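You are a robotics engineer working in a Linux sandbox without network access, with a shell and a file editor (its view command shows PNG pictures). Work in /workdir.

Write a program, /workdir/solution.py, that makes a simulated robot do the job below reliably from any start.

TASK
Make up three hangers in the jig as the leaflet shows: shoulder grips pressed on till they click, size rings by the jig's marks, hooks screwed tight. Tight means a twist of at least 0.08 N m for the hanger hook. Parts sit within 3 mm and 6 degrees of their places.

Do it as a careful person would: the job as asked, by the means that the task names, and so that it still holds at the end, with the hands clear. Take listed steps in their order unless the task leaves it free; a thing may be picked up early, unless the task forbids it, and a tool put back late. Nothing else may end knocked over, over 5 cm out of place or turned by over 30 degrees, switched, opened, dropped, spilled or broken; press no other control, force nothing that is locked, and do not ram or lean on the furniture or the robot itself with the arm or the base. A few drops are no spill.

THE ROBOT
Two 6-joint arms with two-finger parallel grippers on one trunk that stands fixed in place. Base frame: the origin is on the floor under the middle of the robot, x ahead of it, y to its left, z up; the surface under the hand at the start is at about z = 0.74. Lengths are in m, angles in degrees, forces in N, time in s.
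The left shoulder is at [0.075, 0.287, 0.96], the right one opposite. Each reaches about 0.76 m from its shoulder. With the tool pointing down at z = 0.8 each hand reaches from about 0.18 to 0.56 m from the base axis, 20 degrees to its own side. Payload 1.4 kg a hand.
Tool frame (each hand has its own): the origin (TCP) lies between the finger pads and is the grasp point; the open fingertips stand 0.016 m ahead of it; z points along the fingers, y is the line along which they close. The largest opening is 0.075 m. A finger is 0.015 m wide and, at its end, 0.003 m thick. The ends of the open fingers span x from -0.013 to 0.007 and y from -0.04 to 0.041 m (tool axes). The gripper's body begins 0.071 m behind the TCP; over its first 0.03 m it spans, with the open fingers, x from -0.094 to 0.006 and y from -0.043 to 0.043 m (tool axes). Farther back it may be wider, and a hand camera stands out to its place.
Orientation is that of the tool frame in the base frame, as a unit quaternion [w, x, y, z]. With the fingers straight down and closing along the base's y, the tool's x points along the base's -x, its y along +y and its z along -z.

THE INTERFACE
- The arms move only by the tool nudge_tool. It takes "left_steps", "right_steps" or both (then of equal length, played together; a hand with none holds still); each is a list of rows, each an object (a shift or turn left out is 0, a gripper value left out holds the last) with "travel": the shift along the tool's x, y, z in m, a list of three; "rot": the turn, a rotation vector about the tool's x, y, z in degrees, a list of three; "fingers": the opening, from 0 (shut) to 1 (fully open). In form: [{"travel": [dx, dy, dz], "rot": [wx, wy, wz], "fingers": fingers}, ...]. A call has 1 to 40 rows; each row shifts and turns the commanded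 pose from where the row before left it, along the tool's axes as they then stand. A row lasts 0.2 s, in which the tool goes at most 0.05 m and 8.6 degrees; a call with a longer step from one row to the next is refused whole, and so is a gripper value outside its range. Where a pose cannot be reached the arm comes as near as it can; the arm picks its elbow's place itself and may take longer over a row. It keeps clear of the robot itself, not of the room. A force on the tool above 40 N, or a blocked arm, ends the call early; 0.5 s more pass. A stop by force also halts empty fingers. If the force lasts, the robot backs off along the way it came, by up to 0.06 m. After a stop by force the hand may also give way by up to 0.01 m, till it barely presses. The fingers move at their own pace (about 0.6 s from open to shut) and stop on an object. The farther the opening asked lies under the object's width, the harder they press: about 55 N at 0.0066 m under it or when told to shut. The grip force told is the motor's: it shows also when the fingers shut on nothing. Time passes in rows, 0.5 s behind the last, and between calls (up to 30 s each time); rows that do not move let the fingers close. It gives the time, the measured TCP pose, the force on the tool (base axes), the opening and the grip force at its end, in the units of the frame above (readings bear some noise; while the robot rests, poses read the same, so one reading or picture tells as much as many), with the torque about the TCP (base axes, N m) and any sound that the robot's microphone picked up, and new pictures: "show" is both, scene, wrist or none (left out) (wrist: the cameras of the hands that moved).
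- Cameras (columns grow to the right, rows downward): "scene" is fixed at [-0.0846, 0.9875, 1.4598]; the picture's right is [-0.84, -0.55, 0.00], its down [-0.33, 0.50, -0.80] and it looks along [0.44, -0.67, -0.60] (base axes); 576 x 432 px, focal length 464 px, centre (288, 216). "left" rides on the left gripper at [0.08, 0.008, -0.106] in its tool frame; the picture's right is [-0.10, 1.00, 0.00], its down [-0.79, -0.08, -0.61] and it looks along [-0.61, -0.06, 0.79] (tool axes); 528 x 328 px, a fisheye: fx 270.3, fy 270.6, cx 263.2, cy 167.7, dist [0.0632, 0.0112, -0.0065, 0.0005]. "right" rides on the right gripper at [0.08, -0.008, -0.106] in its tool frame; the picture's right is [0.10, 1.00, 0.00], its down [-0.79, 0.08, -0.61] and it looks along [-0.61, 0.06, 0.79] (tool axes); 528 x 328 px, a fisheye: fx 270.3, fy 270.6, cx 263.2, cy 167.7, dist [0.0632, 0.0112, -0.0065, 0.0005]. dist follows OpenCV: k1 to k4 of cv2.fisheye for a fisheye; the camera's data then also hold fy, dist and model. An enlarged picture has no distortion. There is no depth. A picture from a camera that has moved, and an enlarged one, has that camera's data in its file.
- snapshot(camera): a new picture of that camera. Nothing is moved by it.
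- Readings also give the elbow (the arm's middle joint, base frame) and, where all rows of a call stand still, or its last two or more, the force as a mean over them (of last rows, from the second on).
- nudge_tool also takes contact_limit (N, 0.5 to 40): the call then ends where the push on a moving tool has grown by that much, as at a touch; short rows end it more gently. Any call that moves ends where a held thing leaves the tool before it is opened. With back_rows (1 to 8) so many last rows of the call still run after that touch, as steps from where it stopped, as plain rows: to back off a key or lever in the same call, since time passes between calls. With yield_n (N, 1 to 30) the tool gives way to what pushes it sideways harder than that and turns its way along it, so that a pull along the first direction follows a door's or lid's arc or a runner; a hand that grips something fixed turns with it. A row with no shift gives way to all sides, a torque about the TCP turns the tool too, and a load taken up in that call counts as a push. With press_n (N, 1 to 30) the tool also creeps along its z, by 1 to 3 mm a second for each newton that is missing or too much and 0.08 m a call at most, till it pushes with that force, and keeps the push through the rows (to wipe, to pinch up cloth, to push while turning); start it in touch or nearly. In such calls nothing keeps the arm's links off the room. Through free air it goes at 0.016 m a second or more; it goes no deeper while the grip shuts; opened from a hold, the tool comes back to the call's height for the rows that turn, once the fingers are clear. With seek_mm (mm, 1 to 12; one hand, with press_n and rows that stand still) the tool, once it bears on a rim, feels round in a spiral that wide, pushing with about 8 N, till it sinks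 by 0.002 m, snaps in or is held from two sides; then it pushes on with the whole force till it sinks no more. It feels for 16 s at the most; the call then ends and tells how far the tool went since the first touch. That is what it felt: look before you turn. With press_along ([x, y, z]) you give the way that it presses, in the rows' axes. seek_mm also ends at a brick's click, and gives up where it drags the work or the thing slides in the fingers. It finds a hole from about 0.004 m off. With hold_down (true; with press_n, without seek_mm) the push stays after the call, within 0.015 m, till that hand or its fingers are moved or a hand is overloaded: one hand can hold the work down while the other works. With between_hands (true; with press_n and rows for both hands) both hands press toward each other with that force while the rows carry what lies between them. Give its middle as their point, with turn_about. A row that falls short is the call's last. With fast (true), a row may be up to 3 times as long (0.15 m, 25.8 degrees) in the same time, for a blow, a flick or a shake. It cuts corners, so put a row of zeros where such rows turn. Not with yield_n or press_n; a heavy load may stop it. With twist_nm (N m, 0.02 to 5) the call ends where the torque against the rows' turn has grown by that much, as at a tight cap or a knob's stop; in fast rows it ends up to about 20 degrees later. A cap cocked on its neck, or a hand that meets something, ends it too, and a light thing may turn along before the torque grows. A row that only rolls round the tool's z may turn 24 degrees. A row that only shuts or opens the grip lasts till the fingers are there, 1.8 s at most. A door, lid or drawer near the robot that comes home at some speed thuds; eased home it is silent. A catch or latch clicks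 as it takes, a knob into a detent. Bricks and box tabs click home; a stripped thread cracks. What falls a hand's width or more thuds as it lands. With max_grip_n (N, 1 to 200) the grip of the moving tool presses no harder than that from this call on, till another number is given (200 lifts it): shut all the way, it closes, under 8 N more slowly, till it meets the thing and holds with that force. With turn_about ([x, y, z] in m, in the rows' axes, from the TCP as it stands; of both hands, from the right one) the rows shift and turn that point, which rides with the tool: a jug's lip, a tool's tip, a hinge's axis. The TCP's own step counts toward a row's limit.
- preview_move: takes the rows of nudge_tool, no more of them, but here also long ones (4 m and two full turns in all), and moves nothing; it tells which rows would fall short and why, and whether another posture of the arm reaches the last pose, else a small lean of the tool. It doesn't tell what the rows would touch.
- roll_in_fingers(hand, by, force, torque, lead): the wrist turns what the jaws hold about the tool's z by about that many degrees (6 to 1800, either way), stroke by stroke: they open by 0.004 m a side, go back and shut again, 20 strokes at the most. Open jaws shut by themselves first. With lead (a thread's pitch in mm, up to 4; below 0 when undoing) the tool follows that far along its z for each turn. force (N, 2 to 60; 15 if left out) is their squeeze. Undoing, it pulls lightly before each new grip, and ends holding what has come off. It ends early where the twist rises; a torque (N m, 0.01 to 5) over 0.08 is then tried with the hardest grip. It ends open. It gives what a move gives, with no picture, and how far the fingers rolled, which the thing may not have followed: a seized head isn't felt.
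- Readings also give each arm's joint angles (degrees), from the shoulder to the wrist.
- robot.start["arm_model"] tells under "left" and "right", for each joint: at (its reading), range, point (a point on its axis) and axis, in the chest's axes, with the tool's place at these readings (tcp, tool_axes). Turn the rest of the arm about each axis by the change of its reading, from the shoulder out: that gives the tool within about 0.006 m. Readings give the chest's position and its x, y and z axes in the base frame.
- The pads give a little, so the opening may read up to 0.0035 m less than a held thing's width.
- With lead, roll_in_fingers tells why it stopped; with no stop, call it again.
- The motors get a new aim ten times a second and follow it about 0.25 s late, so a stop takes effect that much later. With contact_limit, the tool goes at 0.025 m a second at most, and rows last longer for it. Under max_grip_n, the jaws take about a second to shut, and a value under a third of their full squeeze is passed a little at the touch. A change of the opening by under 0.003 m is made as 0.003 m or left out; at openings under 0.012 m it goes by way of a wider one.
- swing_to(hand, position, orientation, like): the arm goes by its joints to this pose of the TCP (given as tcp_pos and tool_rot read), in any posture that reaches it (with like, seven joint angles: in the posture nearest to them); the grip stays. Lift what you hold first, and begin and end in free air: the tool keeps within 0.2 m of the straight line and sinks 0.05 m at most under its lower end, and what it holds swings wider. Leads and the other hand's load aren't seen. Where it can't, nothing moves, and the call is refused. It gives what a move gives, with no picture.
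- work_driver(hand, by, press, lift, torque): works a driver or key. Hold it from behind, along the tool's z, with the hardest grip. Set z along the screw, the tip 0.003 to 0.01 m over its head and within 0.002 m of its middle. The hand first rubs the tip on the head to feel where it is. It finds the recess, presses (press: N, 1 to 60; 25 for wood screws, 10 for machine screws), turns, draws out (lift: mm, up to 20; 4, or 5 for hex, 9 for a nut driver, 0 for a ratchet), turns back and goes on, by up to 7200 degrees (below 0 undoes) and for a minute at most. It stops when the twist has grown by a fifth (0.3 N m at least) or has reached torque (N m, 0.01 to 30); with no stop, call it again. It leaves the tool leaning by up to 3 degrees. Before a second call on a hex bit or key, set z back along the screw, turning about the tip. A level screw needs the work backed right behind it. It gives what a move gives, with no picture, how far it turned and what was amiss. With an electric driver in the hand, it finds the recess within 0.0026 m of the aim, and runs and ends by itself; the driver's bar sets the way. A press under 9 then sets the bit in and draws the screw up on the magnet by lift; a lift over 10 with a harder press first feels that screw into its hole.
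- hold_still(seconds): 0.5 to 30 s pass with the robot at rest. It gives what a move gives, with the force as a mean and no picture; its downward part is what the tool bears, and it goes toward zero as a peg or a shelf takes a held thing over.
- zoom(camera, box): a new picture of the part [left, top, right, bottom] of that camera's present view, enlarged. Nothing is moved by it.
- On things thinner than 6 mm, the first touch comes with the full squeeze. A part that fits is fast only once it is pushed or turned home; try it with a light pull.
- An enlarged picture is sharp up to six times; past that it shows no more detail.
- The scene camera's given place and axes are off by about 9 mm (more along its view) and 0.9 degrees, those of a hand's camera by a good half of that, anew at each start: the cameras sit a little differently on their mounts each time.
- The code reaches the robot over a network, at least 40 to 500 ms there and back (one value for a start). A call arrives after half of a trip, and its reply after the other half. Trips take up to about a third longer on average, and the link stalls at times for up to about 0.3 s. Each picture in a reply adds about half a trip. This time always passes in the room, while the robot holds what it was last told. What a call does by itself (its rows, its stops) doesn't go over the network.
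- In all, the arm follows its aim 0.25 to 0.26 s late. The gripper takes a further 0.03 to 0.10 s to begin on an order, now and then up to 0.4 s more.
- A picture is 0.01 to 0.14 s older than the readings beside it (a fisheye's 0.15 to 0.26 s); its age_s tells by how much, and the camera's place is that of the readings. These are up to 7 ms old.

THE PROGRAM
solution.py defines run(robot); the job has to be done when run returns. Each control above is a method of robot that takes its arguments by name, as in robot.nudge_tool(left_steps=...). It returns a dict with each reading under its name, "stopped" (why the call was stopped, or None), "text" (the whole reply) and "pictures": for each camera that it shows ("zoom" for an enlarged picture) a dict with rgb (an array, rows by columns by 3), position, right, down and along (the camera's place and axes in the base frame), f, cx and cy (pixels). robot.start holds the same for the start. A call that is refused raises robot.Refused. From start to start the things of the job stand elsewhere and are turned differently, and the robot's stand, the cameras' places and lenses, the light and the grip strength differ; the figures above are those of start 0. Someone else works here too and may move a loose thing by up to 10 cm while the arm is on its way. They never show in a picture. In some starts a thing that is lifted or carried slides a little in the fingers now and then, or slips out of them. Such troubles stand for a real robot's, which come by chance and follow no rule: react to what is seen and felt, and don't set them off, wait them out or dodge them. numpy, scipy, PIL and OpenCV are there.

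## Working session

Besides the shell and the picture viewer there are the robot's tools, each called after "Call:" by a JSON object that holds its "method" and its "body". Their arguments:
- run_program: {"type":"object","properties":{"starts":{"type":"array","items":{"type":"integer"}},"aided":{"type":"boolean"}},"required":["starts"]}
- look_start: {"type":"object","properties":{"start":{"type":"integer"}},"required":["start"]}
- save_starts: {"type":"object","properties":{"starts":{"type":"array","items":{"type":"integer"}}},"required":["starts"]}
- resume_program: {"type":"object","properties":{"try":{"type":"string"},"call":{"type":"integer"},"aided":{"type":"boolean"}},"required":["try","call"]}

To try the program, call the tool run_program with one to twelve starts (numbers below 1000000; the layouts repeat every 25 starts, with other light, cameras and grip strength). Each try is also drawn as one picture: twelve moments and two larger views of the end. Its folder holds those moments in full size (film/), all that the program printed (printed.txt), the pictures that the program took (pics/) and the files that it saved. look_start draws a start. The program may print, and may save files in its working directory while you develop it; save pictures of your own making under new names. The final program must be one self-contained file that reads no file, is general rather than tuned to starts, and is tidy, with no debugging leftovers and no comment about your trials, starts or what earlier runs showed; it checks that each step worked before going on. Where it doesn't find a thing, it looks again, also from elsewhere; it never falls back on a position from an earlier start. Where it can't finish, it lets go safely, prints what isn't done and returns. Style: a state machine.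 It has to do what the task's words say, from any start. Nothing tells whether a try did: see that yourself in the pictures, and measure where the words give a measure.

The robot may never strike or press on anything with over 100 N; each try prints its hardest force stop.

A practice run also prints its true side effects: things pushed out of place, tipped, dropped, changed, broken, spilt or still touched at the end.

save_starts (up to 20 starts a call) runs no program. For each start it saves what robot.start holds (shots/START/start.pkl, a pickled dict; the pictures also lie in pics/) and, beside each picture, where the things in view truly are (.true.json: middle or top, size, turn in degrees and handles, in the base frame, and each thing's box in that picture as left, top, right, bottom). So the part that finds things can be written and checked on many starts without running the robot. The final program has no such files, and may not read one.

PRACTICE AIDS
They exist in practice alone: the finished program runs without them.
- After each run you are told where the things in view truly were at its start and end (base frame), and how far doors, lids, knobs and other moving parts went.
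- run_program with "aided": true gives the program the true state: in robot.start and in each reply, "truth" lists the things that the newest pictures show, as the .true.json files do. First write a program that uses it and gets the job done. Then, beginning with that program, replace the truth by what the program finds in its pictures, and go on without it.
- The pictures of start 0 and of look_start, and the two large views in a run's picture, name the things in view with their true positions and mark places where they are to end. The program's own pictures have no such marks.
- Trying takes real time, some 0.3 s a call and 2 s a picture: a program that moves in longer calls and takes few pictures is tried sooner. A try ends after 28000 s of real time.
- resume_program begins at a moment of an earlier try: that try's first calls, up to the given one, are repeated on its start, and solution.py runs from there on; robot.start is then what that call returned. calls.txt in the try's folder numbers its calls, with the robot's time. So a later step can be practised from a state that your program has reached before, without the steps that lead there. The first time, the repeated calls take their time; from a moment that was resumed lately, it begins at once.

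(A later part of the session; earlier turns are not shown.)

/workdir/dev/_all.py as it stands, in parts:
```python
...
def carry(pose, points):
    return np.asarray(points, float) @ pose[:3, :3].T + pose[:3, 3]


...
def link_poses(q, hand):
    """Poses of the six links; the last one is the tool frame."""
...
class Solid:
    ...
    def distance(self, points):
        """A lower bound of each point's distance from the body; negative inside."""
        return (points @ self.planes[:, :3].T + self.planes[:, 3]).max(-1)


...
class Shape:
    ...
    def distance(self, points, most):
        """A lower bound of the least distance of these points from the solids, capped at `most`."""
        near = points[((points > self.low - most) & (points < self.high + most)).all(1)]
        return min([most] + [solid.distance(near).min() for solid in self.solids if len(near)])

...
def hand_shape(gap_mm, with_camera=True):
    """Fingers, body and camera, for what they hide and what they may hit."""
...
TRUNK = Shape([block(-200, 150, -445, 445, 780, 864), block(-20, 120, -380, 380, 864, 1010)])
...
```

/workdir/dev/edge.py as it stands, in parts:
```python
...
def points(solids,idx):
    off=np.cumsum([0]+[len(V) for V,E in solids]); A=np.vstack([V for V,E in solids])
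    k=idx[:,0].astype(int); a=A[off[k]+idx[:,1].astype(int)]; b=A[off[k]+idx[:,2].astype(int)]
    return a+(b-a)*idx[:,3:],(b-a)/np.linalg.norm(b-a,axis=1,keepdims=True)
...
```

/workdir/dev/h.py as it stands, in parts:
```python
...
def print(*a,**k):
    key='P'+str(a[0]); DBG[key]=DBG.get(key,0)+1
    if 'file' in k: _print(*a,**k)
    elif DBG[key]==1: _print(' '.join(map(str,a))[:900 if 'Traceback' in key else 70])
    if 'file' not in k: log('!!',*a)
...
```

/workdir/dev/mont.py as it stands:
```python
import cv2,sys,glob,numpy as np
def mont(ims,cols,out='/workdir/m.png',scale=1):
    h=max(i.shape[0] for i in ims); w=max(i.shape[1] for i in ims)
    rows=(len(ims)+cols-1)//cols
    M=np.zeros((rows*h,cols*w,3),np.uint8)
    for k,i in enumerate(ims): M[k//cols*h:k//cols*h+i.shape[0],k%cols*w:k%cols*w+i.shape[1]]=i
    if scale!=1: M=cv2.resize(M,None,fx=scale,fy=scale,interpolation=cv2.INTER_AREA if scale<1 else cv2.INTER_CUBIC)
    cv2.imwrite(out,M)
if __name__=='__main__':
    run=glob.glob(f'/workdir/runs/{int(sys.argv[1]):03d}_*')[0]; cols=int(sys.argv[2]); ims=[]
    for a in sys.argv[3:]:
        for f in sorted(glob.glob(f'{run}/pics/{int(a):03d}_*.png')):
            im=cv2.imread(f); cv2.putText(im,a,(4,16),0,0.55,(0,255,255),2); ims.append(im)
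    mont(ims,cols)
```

```bash
cd /workdir && cat src/e_arm.py; cat dev/xnear.py; cat dev/t_near.py
```

```text
# ---------------------------------------------------------------- driving an arm

FRICTION, LOAD_FRICTION = np.array([0.22, 0.38, 0.75, 0.55, 0.63, 0.6]), np.array([0, 0.085, 0, 0.2, 0, 0])
NUDGE_SCATTER = np.array([0.06, 0.08, 0.1, 0.06, 0.05, 0.05])
STIFFNESS = np.array([80, 80, 80, 10, 10, 10]) * DEG
FULL_GAP = 0.075
SHOULDER = np.eye(6)[1]
PARKED = np.array([-35, -25, 95, 60, 90, 0.0])


class Trouble(Exception):
    """A step did not go as planned; `lost` is a thing whose place is no longer known."""

    def __init__(self, text, lost=None):
        super().__init__(text)
        self.lost = lost


class Unseen(Trouble):
    """The cameras do not show a thing where it should be."""


class SlidOff(Trouble):
    """The fingers have slid off what they held."""


def best_nudge(slope, miss):
    """The joint changes that best undo a miss, given that each joint that moves lands a little off."""
    choices = []
    for used in itertools.product((0.0, 1.0), repeat=6):
        part = slope * used
        change = np.linalg.solve(part.T @ part + 0.05 * np.eye(6), part.T @ miss)
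        choices.append((((miss - part @ change) ** 2).sum() + ((part * NUDGE_SCATTER) ** 2).sum(), change))
    return min(choices[1:], key=lambda choice: choice[0])[1]


class Arm:
    """One arm: its readings, its calibration, and moves planned in joint space."""

    def __init__(self, robot, hand):
        self.robot, self.hand = robot, hand
        self.model, self.camera = Calibration(hand), camera_mount(hand)
        self.q, self.trend = np.delete(robot.start[hand + '_joint angles'], 2), np.zeros(6)
        self.aim, self.synced, self.stickiness = self.q, False, np.zeros((2, 6))
        self.lens, self.tone = View(robot.start['pictures'][hand]), np.zeros(3)
        self.load, self.hold, self.held_gap, self.heard = None, None, 0.0, ''
        self.read(robot.start)

    def read(self, reply):
        """Takes in a reply; the joint and pose readings together are finer than either."""
        q = np.delete(reply[self.hand + '_joint angles'], 2)
        miss = reply[self.hand + '_tcp_pos'] - forward(q, self.hand)[:3, 3]
        slope = jacobian(q, self.hand)[:3]
        q = q + slope.T @ np.linalg.solve(slope @ slope.T + np.eye(3) * (2.5 * MM) ** 2, miss)
        change = q - self.q
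        self.trend = np.clip(self.trend + change / 0.15, -1, 1)
        self.model.fade(abs(change).max())
        self.q, self.gap = q, reply[self.hand + '_finger_gap']
        self.heard += str(reply.get('heard') or '')
        if reply.get('stopped'):
            self.aim, self.synced = self.q, False
        if self.load is not None:
            self.load.pose = self.tool @ self.hold
            if self.gap < self.held_gap / 2:
                lost, self.load = self.load, None
                raise Trouble(f'the {lost.kind} slipped out of the fingers', lost)

    @property
    def tool(self):
        return self.model.tool(self.q, self.trend)

    @property
    def parked(self):
        return abs(self.q - PARKED).max() < 5

    def joints(self, pose):
        return self.model.joints(pose, self.trend)

    def friction(self, q):
        """How far each joint trails its command in this posture."""
        return FRICTION + LOAD_FRICTION * abs(gravity_torques(q, self.hand))

    def rest(self):
        self.read(self.robot.hold_still(seconds=0.5))

    def sync(self, lift=0.0):
        """Makes the commanded pose known again by naming it outright, with the shoulder lifted by some degrees."""
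        pose = forward(self.q - SHOULDER * lift, self.hand)
        x, y, z, w = Rotation.from_matrix(pose[:3, :3]).as_quat()
        with contextlib.suppress(self.robot.Refused):
            self.read(self.robot.swing_to(hand=self.hand, position=pose[:3, 3].tolist(), orientation=[w, x, y, z],
                                          like=np.insert(self.q, 2, 0).tolist()))
            self.aim, self.synced = joints_for(pose, self.hand), True

    def _call(self, rows, **options):
        reply = self.robot.nudge_tool(**{self.hand + '_steps': rows}, **options)
        NOTE('call', self, reply)
        self.read(reply)
        if reply['stopped']:
            kind = SlidOff if 'left the tool' in reply['stopped'] else Trouble
            raise kind(f'the {self.hand} arm was stopped: {reply["stopped"]}')

    def drive(self, aims, pace=1.0, dwell=0):
        """Commands these joint angles in turn. Pace 1 is full speed; `dwell` adds rows at rest."""
        if not np.isfinite(aims).all():
            raise Trouble(f'the {self.hand} arm cannot reach that far')
        rows, pose = [], forward(self.aim, self.hand)
        for aim in aims:
            speeds = np.array([jacobian(q, self.hand) @ (aim - self.aim) for q in np.linspace(self.aim, aim, 7)])
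            size = max((np.linalg.norm(speeds.reshape(-1, 2, 3), axis=2) / [0.04, 7 * DEG]).max(),
                       abs(aim - self.aim).max() / 6)
            for q in np.linspace(self.aim, aim, int(size / pace) + 2)[1:]:
                last, pose = pose, forward(q, self.hand)
                step = step_between(last, pose)
                rows.append({'travel': step[:3].tolist(), 'rot': (step[3:] / DEG).tolist()})
            self.aim = np.array(aim, float)
        rows += [{}] * dwell
        for first in range(0, len(rows), 40):
            self._call(rows[first:first + 40])

    def move(self, path, pace=1.0, slack=5.0):
        """Takes the joints along a path, each aimed ahead by what friction will hold it back."""
        aims = [q + self.friction(q) * np.clip((q - last) / 0.15, -1, 1) for last, q in zip([self.q, *path], path)]
        self.drive(aims, pace)
        if abs(self.q - path[-1]).max() > slack:
            self.aim, self.synced = self.q, False
            raise Trouble(f'the {self.hand} arm did not arrive')

    def glide(self, goal, pace=0.4):
        """Takes the tool to a pose in a straight line."""
        start = self.tool
        step = step_between(start, goal)
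        count = int(max(np.linalg.norm(step[:3]) / (8 * MM), np.linalg.norm(step[3:]) / (4 * DEG))) + 1
        self.move([self.joints(start @ from_step(step * (k + 1) / count)) for k in range(count)], pace)

    def relax(self):
        """Commands the present posture, so that no joint creeps on."""
        self.drive([self.q])

    def nudge(self, change):
        """Pushes joints just past their friction and lets go again; learns how hard to push."""
        start, way, joints = self.q, np.sign(change), np.arange(6)
        side, friction = (way > 0).astype(int), self.friction(start)
        self.drive([start + change + way * (friction + self.stickiness[side, joints])] * 3 + [start + change])
        NOTE('nudge', self, start, change)
        short = np.clip(way * (start + change - self.q), -0.4, 0.4)
        stuck = abs(self.q - start) < 0.4 * abs(change)
        self.stickiness[side, joints] += 0.3 * short + 0.06 * stuck
        self.stickiness = np.clip(self.stickiness, -friction, 1.0)

    def _miss(self, q, goal, point):
        """The shift of a point that rides with the tool, and the turn, from a posture to a goal; in the room's axes."""
        tool = self.model.tool(q, self.trend)
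        return np.r_[carry(goal, point) - carry(tool, point), tool[:3, :3] @ step_between(tool, goal)[3:]]

    def _slope(self, q, point):
        return jacobian(q, self.hand, carry(forward(q, self.hand), point))

    def settle(self, goal, tolerance, point=np.zeros(3), tries=8):
        """Nudges single joints till the tool has the goal pose, within a tolerance (mm, degrees) at the point."""
        scale = MM_DEG * tolerance
        for _ in range(tries):
            miss = self._miss(self.q, goal, point) / scale
            if abs(miss).max() <= 1:
                break
            self.nudge(best_nudge(self._slope(self.q, point) / scale[:, None], miss))

    def landing(self, point, height):
        """The readings at which the shoulder alone brings a point that rides with the tool to this height."""
        q = self.q
        for _ in range(3):
            q = q + SHOULDER * (height - carry(self.model.tool(q, self.trend), point)[2]) / self._slope(q, point)[2, 1]
        return q

    def landing_miss(self, goal, point):
        return self._miss(self.landing(point, carry(goal, point)[2]), goal, point) / MM_DEG

    def line_up(self, goal, tolerance, point, hover=10.5 * MM, tries=14):
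        """Hovers over the goal pose, so that the shoulder alone would lower the tool onto it."""
        floor = carry(goal, point)[2]
        for attempt in range(tries):
            miss, q = self.landing_miss(goal, point) / tolerance, self.landing(point, floor)
            slope, change = self._slope(q, point), np.zeros(6)
            if abs(miss).max() > 1:
                level = slope - np.outer(slope[:, 1], slope[2] / slope[2, 1])
                change = best_nudge(level / (MM_DEG * tolerance)[:, None], miss) * (1 - SHOULDER)
            height = carry(self.tool, point)[2] + slope[2] @ change - floor
            if abs(height - hover) > 5.5 * MM:
                change = change + SHOULDER * (hover - height) / slope[2, 1]
            if not change.any():
                break
            self.nudge(change)
        NOTE('lined', attempt, self.landing_miss(goal, point))

    def lower(self, point, height):
        """Brings a point that rides with the tool to this height by the shoulder alone."""
        q = self.landing(point, height)
        self.drive([q + SHOULDER * self.friction(q) * np.sign(q - self.q)], 0.06, dwell=2)
        self.relax()

    def deflection(self, q, force, point):
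        """How far beyond a posture the command must lie for a blocked point of the tool to push with a force."""
        spring = self._slope(q, point)[:3].T @ force / DEG / STIFFNESS
        return spring + np.clip(spring, -self.friction(q), self.friction(q))

    def fingers(self, gap, force=200):
        self._call([{'fingers': float(np.clip(gap / FULL_GAP, 0, 1))}], max_grip_n=force)

    def _picture(self, point, radius):
        if point is None:
            return self.robot.snapshot(camera=self.hand)['pictures'][self.hand]
        local = carry(inverse(self.tool @ self.camera), point)
        half = np.clip(self.lens.focal[0] * np.arctan2(radius, np.linalg.norm(local)), 40, 163)
        middle = np.clip(self.lens.pixels(local), half, np.array(self.lens.rgb.shape[1::-1]) - half)
        box = np.r_[middle - half, middle + half].round().astype(int).tolist()
        return self.robot.zoom(camera=self.hand, box=box)['pictures']['zoom']

    def look(self, point=None, radius=0.0):
        """A picture from the hand's camera at rest: whole, or enlarged about a ball in the room."""
        for _ in range(3):
            view = View(self._picture(point, radius), self.tone)
            crept = step_between(view.pose, forward(self.q, self.hand) @ camera_mount(self.hand))[3:]
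            if np.linalg.norm(crept) < 0.22 * DEG:
                break
            NOTE('crept', np.linalg.norm(crept) / DEG)
            self.rest()
        view.pose = self.tool @ self.camera
        return view

    def find_camera(self, view):
        """Finds the camera's true place on the hand from where it sees the fingers."""
        view.pose, outline = camera_mount(self.hand), finger_outline(self.gap)
        fits = []
        for depth in (-10 * MM, 0, 10 * MM):
            guess = shift(*view.pose[:3, 2] * depth)
            for middle, offset in best_shifts(view, outline, guess, (), 45, 2):
                start = shift(*(view.rays(middle + offset) - view.rays(middle)) * (0.13 + depth)) @ guess
                fits.append(Fit(outline, [view], np.eye(4), [8 * MM] * 3 + [0.5 * DEG] * 3, (), (6, 4, 2), start))
        best = max(fits, key=lambda fit: fit.support)
        if best.support > 0.7:
            self.camera = inverse(best.pose) @ view.pose
        return best.support > 0.7

    def screen(self):
        """The hand as something that hides part of its own picture."""
        return hand_shape(round(self.gap / MM), False), self.tool

    def body(self):
        """The arm and its hand as placed shapes; none while it is parked out of the way."""
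        if self.parked:
            return []
        links = self.model.links(self.q)
        return [(hand_shape(round(self.gap / MM)), links[-1])] + [(shape, links[k]) for k, shape in LIMBS.items()]
# relay the parts nearest the robot, then try leaning grasps on others
def PEEK(tag,a):
    if tag!='state' or a[1] is not State.CHOOSE or not a[0].marks or 'near' in DBG: return
    DBG['near']=1; job=a[0]; cell=job.cell
    def relay(thing,only=None):
        keep=GRASPS[thing.kind]
        if only: GRASPS[thing.kind]=[g for g in keep if only(g)]
        try:
            goals=[s for s in table_spots(cell,thing,[(UPRIGHT,0.0)],0.025) if (inverse(cell.jig.pose)@s.pose)[0,3]>-0.16][:300]
            c,t=plan_route(cell,thing,goals,[],[])
            if not t: log('NEAR no plan',thing.kind,fmt(thing.middle,3)); return
            T=thing.pose@t.grasp.pose; q=t.arm.model.joints(T)
            log('NEAR',thing.kind,fmt(thing.middle,3),t.arm.hand,f'c{c:.1f} w{t.grasp.width/MM:.0f} tilt {tilt_of(T)} lean {np.arcsin(T[2,1])/DEG:.0f} q',fmt(q,0),'rooms',fmt(np.sort(cell.rooms(t.arm,q,t.grasp.width+FINGER_ROOM,[thing],True))[:3]/MM),'call',cell.robot.n)
            take(cell,t.arm,thing,t.grasp)
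            log('  HOLD',off(inverse(t.grasp.pose),t.arm.hold))
            job.lay_down(t.arm,spot_for_load(cell,t.arm,[t.spot]))
            log('NEAR ok',fmt(thing.middle,3))
        except Trouble as e: log('NEAR trouble',e); job.recover()
        finally: GRASPS[thing.kind]=keep
    x=lambda t:(inverse(cell.jig.pose)@t.pose)[0,3]
    grips=sorted(cell.of_kind('grip'),key=x); rings=sorted(cell.of_kind('ring'),key=x)
    for g in grips[:2]: relay(g)
    relay(rings[0])
    lean=lambda g:abs(np.arcsin(g.pose[2,1]))/DEG if np.isinf(g.setting) else 0
    relay(grips[2],lambda g:g.width>0.03 and lean(g)>14)
    relay(grips[3],lambda g:g.width<0.03 and lean(g)>20)
    relay(grips[4],lambda g:g.width>0.03 and 5<lean(g)<14)
    relay(rings[1],lambda g:lean(g)>14)
    raise Stop
from ck import *
import multiprocessing as mp
def scene(start,jx=0.395):
    job=ck(49,start,700); cell=job.cell
    frame=cell.arms[0].model.base_error(); frame=shift(*carry(frame,[jx,0.22,TABLE])[:2],TABLE)@rz(heading(frame[:3,0]))@shift(-jx,-0.22,-TABLE)
    cell.jig.pose=frame@shift(jx,0.22,TABLE)
    cell.furniture=[(LEAFLET,cell.jig.pose@shift(0.2))]
    cell.things=[Thing('bar',cell.jig.pose@shift(x,0,REST_HEIGHT)) for x in SLOTS]
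    for arm in cell.arms: arm.q=PARKED.copy(); arm.load=None
    return job,cell,frame
CASES=[('grip',.206,.3,-173+90),('grip',.206,.3,7),('grip',.21,.165,153+90),('grip',.195,.3,90),('grip',.195,.3,0),('grip',.195,.14,45),('grip',.195,.22,90),('grip',.195,.38,120),('ring',.207,-.157,0),('ring',.19,-.3,0),('ring',.195,.3,0)]
def one(start):
    job,cell,frame=scene(start); bars=list(cell.things); out=[]
    for p in job.places[:3]: p.thing=bars[p.slot]
    for kind,x,y,turn in CASES:
        t=Thing(kind,frame@shift(x,y,TABLE)@rz(turn)); cell.things=bars+[t]
        place=[p for p in job.places if p.kind==kind][-1]
        try:
            tr=next_transfer(cell,[t],job.spots(place),[]); T=t.pose@tr.grasp.pose
            out.append(f'{tr.arm.hand[0]}{"F" if tr.final else "r"} w{tr.grasp.width/MM:.0f} t{angle_between(T[:3,2],DOWNWARD):.0f} l{abs(np.arcsin(T[2,1]))/DEG:.0f}'.ljust(16))
        except Trouble: out.append('--'.ljust(16))
    return f'{start} '+''.join(out)
if __name__=='__main__':
    print('    '+''.join(f'{k[0]}{x} {y} {t}'.replace('0.','.').ljust(16) for k,x,y,t in CASES))
    with mp.Pool(4) as p: print('\n'.join(p.map(one,(102,105,106,108,110,111,113,118,120,126))))
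```

```bash
cd /workdir && ls runs | tail -8; for s in 23 48 73 98 123 148; do echo == $s; grep -n "NEAR" runs/055_start$s/log.txt | cut -c1-200 | head -6; done; grep -h "would meet" -r runs/055_start*/log.txt | cut -c1-400 | head -20
```

```text
054_start23
054_start7
055_start123
055_start148
055_start23
055_start48
055_start73
055_start98
== 23
111:NEAR grip 0.179 0.326 0.748 left c1.4 w32 tilt 13 lean -9 q 21 18 148 29 96 -64 rooms 11.6 15.0 22.9 call 94
124:NEAR ok 0.227 0.662 0.748
125:NEAR grip 0.179 0.190 0.748 left c0.2 w32 tilt 8 lean 0 q 22 13 152 17 84 82 rooms 5.2 9.6 10.6 call 132
128:NEAR trouble the left arm did not arrive
129:NEAR ring 0.169 -0.133 0.747 right c0.0 w20 tilt 9 lean 0 q 48 28 130 32 91 -11 rooms 8.1 8.5 30.0 call 145
142:NEAR ok 0.292 -0.271 0.747
== 48
111:NEAR grip 0.179 0.325 0.748 left c1.4 w32 tilt 13 lean -9 q 21 17 148 29 96 -64 rooms 11.2 13.2 23.3 call 100
124:NEAR ok 0.223 0.692 0.748
125:NEAR grip 0.179 0.190 0.748 left c0.2 w32 tilt 8 lean 0 q 22 13 152 18 84 82 rooms 5.0 10.6 10.7 call 138
127:NEAR trouble the grip is not where it was
128:NEAR ring 0.171 -0.133 0.747 right c0.0 w20 tilt 9 lean 0 q 47 28 130 32 91 -10 rooms 6.6 7.9 30.0 call 147
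141:NEAR ok 0.233 -0.299 0.747
== 73
113:NEAR grip 0.178 0.326 0.748 left c1.4 w32 tilt 13 lean -9 q 21 17 148 29 96 -63 rooms 10.9 13.9 23.4 call 106
122:NEAR trouble the grip slipped out of the fingers
123:NEAR grip 0.180 0.190 0.748 left c0.2 w32 tilt 8 lean 0 q 22 13 151 18 84 83 rooms 4.1 4.9 10.1 call 133
129:NEAR trouble the left arm did not arrive
130:NEAR ring 0.173 -0.133 0.747 right c0.0 w20 tilt 9 lean 0 q 48 28 130 32 91 -13 rooms 6.3 9.4 30.0 call 154
132:NEAR trouble the ring is not where it was
== 98
135:NEAR grip 0.179 0.325 0.748 left c1.4 w32 tilt 13 lean -9 q 22 18 148 29 97 -64 rooms 11.8 11.9 23.3 call 100
148:NEAR ok 0.281 0.690 0.748
149:NEAR grip 0.180 0.191 0.748 left c0.2 w32 tilt 8 lean 0 q 21 13 151 18 83 82 rooms 5.7 10.4 11.3 call 137
152:NEAR trouble the left arm did not arrive
153:NEAR ring 0.172 -0.132 0.747 right c0.0 w20 tilt 9 lean 0 q 48 29 130 33 91 -10 rooms 6.3 8.0 30.0 call 148
166:NEAR ok 0.238 -0.120 0.747
== 123
157:NEAR grip 0.179 0.322 0.748 left c1.4 w32 tilt 13 lean -9 q 22 18 148 29 96 -63 rooms 11.7 12.0 24.0 call 112
170:NEAR ok 0.224 0.660 0.748
171:NEAR grip 0.179 0.190 0.748 left c0.2 w32 tilt 8 lean 0 q 22 13 152 18 83 82 rooms 4.8 10.5 10.7 call 148
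184:NEAR ok 0.211 0.062 0.748
185:NEAR ring 0.169 -0.133 0.747 right c0.0 w20 tilt 9 lean 0 q 48 28 130 33 91 -12 rooms 7.3 9.6 30.0 call 182
187:NEAR trouble the ring is not where it was
== 148
103:NEAR grip 0.177 0.327 0.748 left c1.4 w32 tilt 13 lean -9 q 21 18 148 29 96 -64 rooms 11.2 14.5 23.6 call 100
116:NEAR ok 0.310 0.720 0.748
117:NEAR grip 0.179 0.189 0.748 left c0.2 w32 tilt 8 lean 0 q 22 13 151 18 84 83 rooms 5.2 10.7 11.4 call 136
130:NEAR ok 0.214 0.060 0.748
131:NEAR ring 0.172 -0.133 0.747 right c0.0 w20 tilt 9 lean 0 q 48 28 130 32 91 -11 rooms 7.5 8.2 30.0 call 170
144:NEAR ok 0.358 -0.332 0.747
  TEXT 139 left hand out of reach, approached as far as the arm can: row 2 (row 2: the arm would meet the robot's body; short by 0.006 m and 0.0 degrees) | q 22 4 150 30 83 83
  TEXT 144 left hand out of reach, approached as far as the arm can: row 2 (row 2: the arm would meet the robot's body; short by 0.004 m and 0.0 degrees) | q 23 9 150 25 84 84
  TEXT 149 left hand out of reach, approached as far as the arm can: row 1 (row 1: the arm would meet the robot's body; short by 0.007 m and 1.0 degrees) | q 23 8 150 27 84 84
  TEXT 142 left hand out of reach, approached as far as the arm can: row 1 (row 1: the arm would meet the robot's body; short by 0.005 m and 0.0 degrees) | q 21 5 149 30 83 82
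```

```bash
cd /workdir && grep -n "def hand_shape" -A32 src/c_parts.py; grep -n "LIMBS" -A6 src/c_parts.py | head -30; cat dev/t_map*.py | head -120
```

```text
116:def hand_shape(gap_mm, with_camera=True):
117-    """Fingers, body and camera, for what they hide and what they may hit."""
118-    tip = [(6.7, 0, 16), (-2.4, 0, 16), (6.7, 2.6, 16), (-2.4, 2.6, 16), (-11.8, 0, 7.5), (-11.8, 3.5, 7.5),
119-           (7.3, 0, -12), (7.3, 7, -12), (-26.5, 0, -12), (-26.5, 5, -12)]
120-    root = tip[6:] + [(8.3, 2, -71), (8.1, 24, -52), (8.3, 27, -71), (-39.3, 0.5, -30.6), (-88, 2, -53),
121-                      (-88, 2, -71), (-88, 24, -71), (-88, 20, -53)]
122-    solids = [finger_points(points, side, gap_mm * MM) * MM for side in (-1, 1) for points in (tip, root)]
123-    rail = max(46, gap_mm / 2 + 25)
124-    solids += [block(-94, 9, -rail, rail, -96, -64), extrude(disc(33, 8) - [44, 0], 2, -200, -96)]
125-    camera = extrude([(91, -97.5), (108, -119.5), (86, -137), (69, -114.5)], 1, -22, 22)
126-    solids += [camera, extrude([(80, -112), (90, -133), (-15, -150), (-15, -122)], 1, -16, 16)] * with_camera
127-    return Shape(solids, [(corners[a], corners[b], 0.0) for corners in solids
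128-                          for a, b in {tuple(sorted(pair)) for face in ConvexHull(corners).simplices
129-                                       for pair in itertools.combinations(face, 2)}], 6 * MM)
88:LIMBS = {1: prism_shape(block(-38, 38, -45, 45, 40, 290)), 2: prism_shape(block(-92, 25, -42, 42, -20, 250)),
89-         3: prism_shape(block(-40, 40, -42, 42, -20, 105))}
90-
91-
92-def camera_mount(hand):
93-    s = SIDE[hand]
94-    along = unit([-0.609, -0.0597 * s, 0.791])
from lib import *
import re,collections
D=[]
for f in glob.glob('/workdir/runs/054_start*/map.pkl'):
    for hand,gap,par,poses,text in pickle.load(open(f,'rb')):
        m=re.search(r'fall short: row ([\d, ]+) \(row (\d+): ([^;]*); short by ([\d.]+) m and ([\d.]+)',text)
        if m:
            rows=[int(a) for a in m[1].replace(',',' ').split()]
            D.append((gap,par,poses,rows,m[3],float(m[4]),float(m[5]),f.split('/')[3]))
        else: D.append((gap,par,poses,[],text[:60],0,0,f.split('/')[3]))
if __name__=='__main__':
    print(collections.Counter(d[4] for d in D))
    for gap,par,poses,rows,why,sh,deg,run in [d for d in D if 'body' in d[4] and d[3][0]>1][::9]:
        T=poses[rows[0]-1].copy(); T[0,3]+=sh
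        P=carry(T,hand_shape(round(gap/MM)).points); ds=np.array([TRUNK.distance(P[k:k+1],.2) for k in range(0,len(P))]); k=ds.argmin()
        print(run[9:],int(gap*1000),np.round(par,2),'x',round(T[0,3]*1000),'n',len(rows),sh,deg,'sep',round(ds[k]*1000),(P[k]*1000).round(),(hand_shape(round(gap/MM)).points[k]*1000).round())
from t_map import *
pts=[]
for gap,par,poses,rows,why,sh,deg,run in D:
    if rows and rows[0]<=1: continue
    if rows and 'body' not in why: continue
    T=poses[rows[0]-1].copy() if rows else poses[-1].copy(); T[0,3]+=sh
    H=hand_shape(round(gap/MM)); P=carry(T,H.points); cam=(H.points[:,0]>0.012)
    pts.append(np.c_[P*1000,cam][P[:,0]<0.2])
P=np.vstack(pts); ims=[]
for lo,hi in ((-100,200),(220,380),(400,700)):
    im=np.full((640,420,3),255,np.uint8)
    for x in range(0,201,25): cv2.line(im,(2*x,0),(2*x,640),(220,220,220)); cv2.putText(im,str(x),(2*x,12),0,.35,(0,0,0))
    for z in range(750,1051,25): cv2.line(im,(0,2*(1050-z)),(420,2*(1050-z)),(220,220,220)); cv2.putText(im,str(z),(0,2*(1050-z)),0,.35,(0,0,0))
    for c,col in ((1,(0,0,255)),(0,(255,0,0))):
        m=(P[:,1]>lo)&(P[:,1]<hi)&(P[:,3]==c)&(P[:,2]<1049)&(P[:,2]>731)&(P[:,0]>0); im[(2*(1050-P[m,2])).astype(int),(2*P[m,0]).astype(int)]=col
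    ims.append(im)
cv2.imwrite('/workdir/m.png',np.hstack(ims))
from t_map import *
from scipy.optimize import least_squares
S=[]
for gap,par,poses,rows,why,sh,deg,run in D:
    if rows and (rows[0]<=1 or 'body' not in why): continue
    T=poses[rows[0]-1].copy() if rows else poses[-1].copy(); T[0,3]+=sh
    S.append((gap,par,T,bool(rows),deg))
def box(P,lo,hi):
    d=np.maximum(np.array(lo)-P,P-np.array(hi)); return np.linalg.norm(np.maximum(d,0),axis=-1)+np.minimum(d.max(-1),0)
C=camera_mount('left')
cube=np.array(list(itertools.product(np.linspace(-1,1,4),repeat=3)))
HP=[carry(T,hand_shape(round(g/MM),False).points)*1000 for g,_,T,_,_ in S]; HP=[P[P[:,0]<P[:,0].min()+70] for P in HP]
def parts(p):
    X,Z0,Z1,Y,R,a,b,c,cz,cy=p; out=[]
    cam=carry(C,(cube*[a,b,c]+[0,cy,cz])*MM); stick=np.linspace(cam.mean(0),[-.02,0.0,-.135],12)
    for (g,par,T,lim,_),P in zip(S,HP):
        row=[]
        for Q,r in ((P,0),(carry(T,cam)*1000,0),(carry(T,stick)*1000,4)):
            row+=[box(Q,[-300,-Y,Z0],[X,Y,Z1]).min()-r, (np.hypot(Q[:,0]-60,Q[:,1]-300)-R+np.maximum(Q[:,2]-1010,0)).min()-r]
        out.append(row)
    return np.array(out)
lim=np.array([s[3] for s in S])
def res(p):
    d=parts(p).min(1); return np.where(lim,d,np.minimum(d,0))
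r=least_squares(res,[160,775,865,450,50,12,12,12,-12,0],loss='soft_l1',f_scale=2,diff_step=1e-3); print(r.x.round(1)); e=res(r.x); print(np.percentile(e,[0,2,10,50,90,98,100]).round(1))
pp=parts(r.x); k=pp.argmin(1)
for j in range(6): m=lim&(k==j); print(j,m.sum(),np.percentile(e[m],[0,10,50,90,100]).round(1) if m.any() else '')
for i in np.argsort(-e)[:12]: print(S[i][0],np.round(S[i][1],2),round(S[i][2][0,3]*1000),pp[i].round(),S[i][4])
pickle.dump(S,open('limits.pkl','wb'))
from lib import *
S=pickle.load(open('limits.pkl','rb')); rows=[]
for gap,par,T,lim,deg in S:
    if lim: rows.append((separation(hand_shape(round(gap/MM)),T,TRUNK,shift(TRUNK_MARGIN),.05)/MM,gap,np.round(par,2),round(T[0,3]*1000)))
rows.sort(key=lambda r:-r[0]); print(np.percentile([r[0] for r in rows],[0,10,50,90,97,100]).round(1))
for r in rows[:12]: print(round(r[0],1),*r[1:])
```

```bash
cd /workdir/dev && cat > t_q.py <<'E'
from lib import *
for q in ([22,4,150,30,83,83],[23,9,150,25,84,84],[23,8,150,27,84,84],[21,5,149,30,83,82],[22,13,152,18,84,83],[21,18,148,29,96,-64]):
    q=np.array(q,float); L=link_poses(q,'left'); T=L[-1]
    H=hand_shape(48); P=carry(T,H.points)*1000; cam=H.points[:,0]>0.012
    print(q,'tcp',(T[:3,3]*1000).round(),'x axis',T[:3,0].round(2))
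    for name,m in (('cam',cam),('hand',~cam)):
        Q=P[m]; r=np.hypot(Q[:,0]-60,Q[:,1]-300); k=r.argmin(); j=Q[:,0].argmin()
        print('  ',name,'nearest base axis',r[k].round(),Q[k].round(),'min x',Q[j].round(),'trunk',(TRUNK.distance(Q/1000,.1)*1000).round(1))
    for k in (1,2,3,4): print('   link',k,(L[k][:3,3]*1000).round(),end='')
    print()
E
python3 t_q.py; sed -n 118,130p ../runs/055_start23/log.txt | cut -c1-250;  sed -n 120,131p ../runs/055_start73/log.txt | cut -c1-250; sed -n 124,128p ../runs/055_start48/log.txt | cut -c1-250; grep -n "would meet" -B3 -A2 ../runs/050_start23/*.txt | cut -c1-300 | head -40
```

```text
[ 22.   4. 150.  30.  83.  83.] tcp [201. 174. 797.] x axis [-0.47 -0.87  0.13]
   cam nearest base axis 180.0 [195. 180. 936.] min x [145. 103. 928.] trunk 24.6
   hand nearest base axis 138.0 [180. 231. 866.] min x [161. 197. 868.] trunk 10.7
   link 1 [ 79. 293. 960.]   link 2 [  96.  286. 1223.]   link 3 [ 245.  225. 1029.]   link 4 [240. 227. 956.]
[ 23.   9. 150.  25.  84.  84.] tcp [206. 172. 780.] x axis [-0.48 -0.87  0.11]
   cam nearest base axis 186.0 [196. 173. 900.] min x [148.  98. 909.] trunk 22.6
   hand nearest base axis 144.0 [184. 228. 850.] min x [165. 194. 851.] trunk 14.8
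   link 1 [ 78. 292. 960.]   link 2 [ 116.  276. 1221.]   link 3 [ 249.  220. 1014.]   link 4 [244. 222. 940.]
[ 23.   8. 150.  27.  84.  84.] tcp [201. 174. 783.] x axis [-0.47 -0.87  0.11]
   cam nearest base axis 183.0 [193. 174. 904.] min x [146.  99. 913.] trunk 25.6
   hand nearest base axis 140.0 [181. 229. 854.] min x [161. 195. 855.] trunk 11.3
   link 1 [ 78. 292. 960.]   link 2 [ 112.  278. 1221.]   link 3 [ 248.  220. 1017.]   link 4 [242. 223. 943.]
[ 21.   5. 149.  30.  83.  82.] tcp [207. 176. 796.] x axis [-0.47 -0.87  0.13]
   cam nearest base axis 184.0 [198. 178. 917.] min x [150. 104. 927.] trunk 30.2
   hand nearest base axis 143.0 [183. 228. 866.] min x [166. 199. 867.] trunk 16.4
   link 1 [ 79. 293. 960.]   link 2 [ 100.  285. 1223.]   link 3 [ 251.  227. 1029.]   link 4 [246. 229. 955.]
[ 22.  13. 152.  18.  84.  83.] tcp [207. 175. 762.] x axis [-0.48 -0.87  0.11]
   cam nearest base axis 183.0 [198. 180. 901.] min x [147. 102. 891.] trunk 5.6
   hand nearest base axis 142.0 [181. 226. 832.] min x [165. 198. 832.] trunk 14.8
   link 1 [ 79. 293. 960.]   link 2 [ 134.  270. 1217.]   link 3 [246. 225. 996.]   link 4 [243. 226. 922.]
[ 21.  18. 148.  29.  96. -64.] tcp [211. 303. 766.] x axis [-0.05  0.98  0.2 ]
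   cam nearest base axis 156.0 [208. 349. 893.] min x [204. 373. 884.] trunk 54.5
   hand nearest base axis 114.0 [174. 296. 829.] min x [174. 296. 829.] trunk 23.9
   link 1 [ 79. 293. 960.]   link 2 [ 155.  264. 1211.]   link 3 [265. 221. 988.]   link 4 [247. 228. 916.]
  o105 c120 l jig 0.00/0/0.00/0 BAD | 0.0 0.0 0.0 0.0 0.0 0.0
  o106 c121 l grip* 0.80/179/0.91/3 | 0.4 0.1 0.0 1.0 -0.7 1.0
  o107 c124 l jig 0.00/0/0.00/0 BAD | 0.0 0.0 0.0 0.0 0.0 0.0
  o108 c125 l grip* 0.85/179/0.89/3 | -0.0 0.1 -0.0 1.2 -0.7 -0.6
  lined 1 -0.32 -0.12 0.00 0.05 0.16 -0.13
  o109 c132 l grip 0.79/242/0.91/1 | -0.6 0.7 -0.3 0.3 -0.3 -1.1
NEAR ok 0.227 0.662 0.748
NEAR grip 0.179 0.190 0.748 left c0.2 w32 tilt 8 lean 0 q 22 13 152 17 84 82 rooms 5.2 9.6 10.6 call 132
  o110 c138 l grip 0.90/220/0.96/1 | -0.8 -4.5 -0.2 -0.3 0.1 -0.0
  TEXT 139 left hand out of reach, approached as far as the arm can: row 2 (row 2: the arm would meet the robot's body; short by 0.006 m and 0.0 degrees) | q 22 4 150 30 83 83
NEAR trouble the left arm did not arrive
NEAR ring 0.169 -0.133 0.747 right c0.0 w20 tilt 9 lean 0 q 48 28 130 32 91 -11 rooms 8.1 8.5 30.0 call 145
  o111 c151 r ring 0.84/254/0.98/1 | -0.8 -0.7 1.1 -0.0 -0.0 -0.9
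  TEXT 127 stopped in row 6 (left hand): the held thing left the tool; the commanded pose is now the measured one | q 22 9 147 39 96 -63
  STOPPED stopped in row 6 (left hand): the held thing left the tool; the commanded pose is now the measured one call 127 F -0.9 -0.8 -2.3
NEAR trouble the grip slipped out of the fingers
NEAR grip 0.180 0.190 0.748 left c0.2 w32 tilt 8 lean 0 q 22 13 151 18 84 83 rooms 4.1 4.9 10.1 call 133
  o107 c138 l grip 0.96/243/0.82/1 | 1.2 -4.2 0.2 -0.2 -0.0 0.2
  o108 c143 l grip 0.95/243/0.84/0 | -0.6 0.4 0.0 0.0 0.1 0.1
  TEXT 144 left hand out of reach, approached as far as the arm can: row 2 (row 2: the arm would meet the robot's body; short by 0.004 m and 0.0 degrees) | q 23 9 150 25 84 84
  o109 c148 l grip 0.94/232/0.84/0 | -0.4 0.2 -0.2 -0.1 -0.0 -0.1
  TEXT 149 left hand out of reach, approached as far as the arm can: row 1 (row 1: the arm would meet the robot's body; short by 0.007 m and 1.0 degrees) | q 23 8 150 27 84 84
NEAR trouble the left arm did not arrive
NEAR ring 0.173 -0.133 0.747 right c0.0 w20 tilt 9 lean 0 q 48 28 130 32 91 -13 rooms 6.3 9.4 30.0 call 154
  o110 c161 r ring 0.02/254/0.00/0 BAD | -2.1 -1.5 -0.0 -0.0 0.0 0.5
NEAR ok 0.223 0.692 0.748
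NEAR grip 0.179 0.190 0.748 left c0.2 w32 tilt 8 lean 0 q 22 13 152 18 84 82 rooms 5.0 10.6 10.7 call 138
  o110 c142 l grip 0.03/202/0.00/0 BAD | -0.2 -0.4 -0.1 -0.0 -0.1 1.9
NEAR trouble the grip is not where it was
NEAR ring 0.171 -0.133 0.747 right c0.0 w20 tilt 9 lean 0 q 47 28 130 32 91 -10 rooms 6.6 7.9 30.0 call 147
```

```bash
cd /workdir && for m in 12 19; do sed -i -E "s/^WAY_MARGIN, TRUNK_MARGIN = 22 \* MM, [0-9]+ \* MM/WAY_MARGIN, TRUNK_MARGIN = 22 * MM, $m * MM/" src/g_cell.py; python3 build.py dev/h.py >/dev/null; echo margin $m; (cd dev; timeout 280 python3 t_near.py); done; cat dev/lib.py | head -20; nproc
```

```text
margin 12
    g.206 .3 -83    g.206 .3 7      g.21 .165 243   g.195 .3 90     g.195 .3 0      g.195 .14 45    g.195 .22 90    g.195 .38 120   r.207 -.157 0   r.19 -.3 0      r.195 .3 0      
102 lr w32 t13 l9   lr w20 t16 l12  lF w32 t20 l0   --              lr w20 t24 l22  lF w20 t20 l0   --              lr w20 t24 l22  lF w20 t18 l0   --              lr w20 t16 l16  
105 lF w32 t2 l0    lF w20 t2 l0    lF w32 t2 l0    lr w32 t13 l9   lr w20 t16 l12  lF w32 t14 l0   lr w32 t19 l16  lF w32 t8 l0    lF w20 t18 l0   --              lF w20 t18 l0   
106 rr w32 t52 l0   lF w20 t20 l0   lF w32 t2 l0    lr w32 t19 l16  lr w20 t16 l12  lF w20 t20 l0   lr w32 t19 l16  lr w32 t13 l9   lF w20 t18 l0   rr w20 t18 l0   lF w20 t18 l0   
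108 lr w32 t13 l9   lF w20 t14 l0   lF w32 t2 l0    lr w32 t19 l16  lr w20 t16 l12  lF w20 t14 l0   lr w32 t19 l16  lr w32 t13 l9   lF w20 t18 l0   rr w20 t16 l16  lF w20 t18 l0   
110 lr w32 t13 l9   rF w20 t46 l0   lF w32 t8 l0    lr w32 t19 l16  lr w20 t13 l12  lF w20 t20 l0   lr w32 t19 l16  lr w32 t13 l9   lF w20 t18 l0   rr w20 t16 l16  lF w20 t18 l0   
111 lr w32 t13 l9   lF w20 t14 l0   lF w32 t8 l0    lr w32 t17 l16  lr w20 t13 l12  lF w20 t14 l0   lr w32 t19 l16  lr w32 t19 l16  lF w20 t9 l0    rr w20 t18 l0   lF w20 t18 l0   
113 rF w32 t46 l0   lF w20 t2 l0    lF w32 t2 l0    lr w32 t10 l9   lr w20 t16 l12  lF w32 t14 l0   lr w32 t19 l16  lF w32 t14 l0   lF w20 t18 l0   rr w20 t16 l16  lF w20 t18 l0   
118 lF w32 t2 l0    lF w20 t2 l0    lF w32 t2 l0    rF w32 t46 l0   rF w20 t46 l0   lF w20 t14 l0   rF w32 t22 l0   lF w32 t8 l0    lF w20 t18 l0   rr w20 t9 l0    lF w20 t18 l0   
120 lF w32 t2 l0    lF w20 t2 l0    lF w32 t2 l0    rF w32 t40 l0   rF w20 t46 l0   lF w20 t14 l0   rF w32 t22 l0   lF w32 t8 l0    lF w20 t9 l0    rr w20 t18 l0   lF w20 t18 l0   
126 rr w32 t46 l0   lF w20 t8 l0    lF w32 t2 l0    lr w32 t13 l9   lr w20 t16 l12  lF w20 t20 l0   lr w32 t10 l9   lF w32 t14 l0   lF w20 t18 l0   rr w20 t16 l16  lF w20 t18 l0   
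margin 19
    g.206 .3 -83    g.206 .3 7      g.21 .165 243   g.195 .3 90     g.195 .3 0      g.195 .14 45    g.195 .22 90    g.195 .38 120   r.207 -.157 0   r.19 -.3 0      r.195 .3 0      
102 lr w32 t19 l16  lr w20 t16 l12  --              --              --              --              --              lr w20 t24 l22  lF w20 t18 l0   --              --              
105 lr w32 t13 l9   lr w20 t16 l12  lF w32 t2 l0    lr w32 t10 l9   lr w20 t16 l12  rr w20 t20 l0   lr w32 t17 l16  lr w32 t13 l9   lF w20 t18 l0   --              lF w20 t18 l0   
106 lr w32 t13 l9   lr w20 t16 l12  lF w32 t14 l0   lr w32 t17 l16  lr w20 t24 l22  lF w20 t20 l0   lr w32 t17 l16  lr w32 t19 l16  lF w20 t18 l0   --              lr w20 t16 l16  
108 lr w32 t13 l9   lr w20 t16 l12  lF w32 t14 l0   lr w32 t17 l16  lr w20 t24 l22  lF w20 t20 l0   lr w32 t17 l16  lr w32 t19 l16  lF w20 t18 l0   rr w20 t16 l16  lr w20 t16 l16  
110 lr w32 t19 l16  lr w20 t16 l12  lF w32 t20 l0   --              lr w20 t24 l22  lF w20 t20 l0   --              lr w32 t19 l16  lF w20 t18 l0   --              lr w20 t16 l16  
111 lr w32 t13 l9   lr w20 t16 l12  lF w32 t20 l0   --              lr w20 t24 l22  lF w20 t14 l0   lr w32 t17 l16  --              lF w20 t9 l0    rr w20 t18 l0   lr w20 t16 l16  
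113 rr w32 t52 l0   rF w20 t46 l0   lF w32 t8 l0    lr w32 t19 l16  lr w20 t16 l12  rr w20 t20 l0   lr w32 t17 l16  lr w32 t13 l9   lF w20 t18 l0   --              lF w20 t18 l0   
118 lF w32 t2 l0    lF w20 t2 l0    lF w32 t2 l0    rF w32 t46 l0   rF w20 t46 l0   lF w20 t20 l0   rF w32 t22 l0   lF w32 t14 l0   lF w20 t18 l0   rr w20 t18 l0   lF w20 t18 l0   
120 rF w32 t40 l0   lF w20 t2 l0    lF w32 t2 l0    lr w32 t10 l9   lr w20 t16 l12  lF w20 t20 l0   lr w32 t10 l9   lF w32 t14 l0   lF w20 t18 l0   rr w20 t18 l0   lF w20 t18 l0   
126 lr w32 t13 l9   rF w20 t46 l0   lF w32 t2 l0    lr w32 t19 l16  lr w20 t16 l12  rr w20 t20 l0   lr w32 t19 l16  lr w32 t13 l9   lF w20 t18 l0   rr w20 t16 l16  lr w20 t16 l16  
import glob,json,pickle,sys,time
_src=''.join(open(f).read() for f in sorted(glob.glob('/workdir/src/[a-y]_*.py')))
exec(compile(_src,'/workdir/dev/_all.py','exec')); open('/workdir/dev/_all.py','w').write(_src)
from mont import mont
np.set_printoptions(precision=2,suppress=True,linewidth=200)
def rundir(run,start='*'): return sorted(glob.glob(f'/workdir/runs/{run:03d}_start{start}'))[0]
def loadpic(run,n,kind='*',start='*'):
    f=sorted(glob.glob(f'{rundir(run,start)}/pics/{n:03d}_{kind}.png'))[0]
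    p=json.load(open(f[:-4]+'.json')); p['rgb']=cv2.imread(f)[:,:,::-1].copy(); return p
def overlay(view,items,s=1,screens=(),im=None,col=(0,255,0)):
    if im is None: im=cv2.resize(view.rgb[:,:,::-1],None,fx=s,fy=s,interpolation=cv2.INTER_CUBIC)
    for shape,pose in items:
        P=carry(pose,shape.outline(carry(inverse(pose),view.pose[:3,3]))[0]); P=P[unhidden(view,P,screens)]
        uv=np.round((view.project(P)+.5)*s-.5).astype(int); im[uv[:,1],uv[:,0]]=col
    return im
def wire(view,corners,im,s=1,col=(0,200,255)):
    H=ConvexHull(corners)
    for i,(tri,nb) in enumerate(zip(H.simplices,H.neighbors)):
        for k in range(3):
            if H.equations[i,:3]@H.equations[nb[k],:3]<0.999:
2
```

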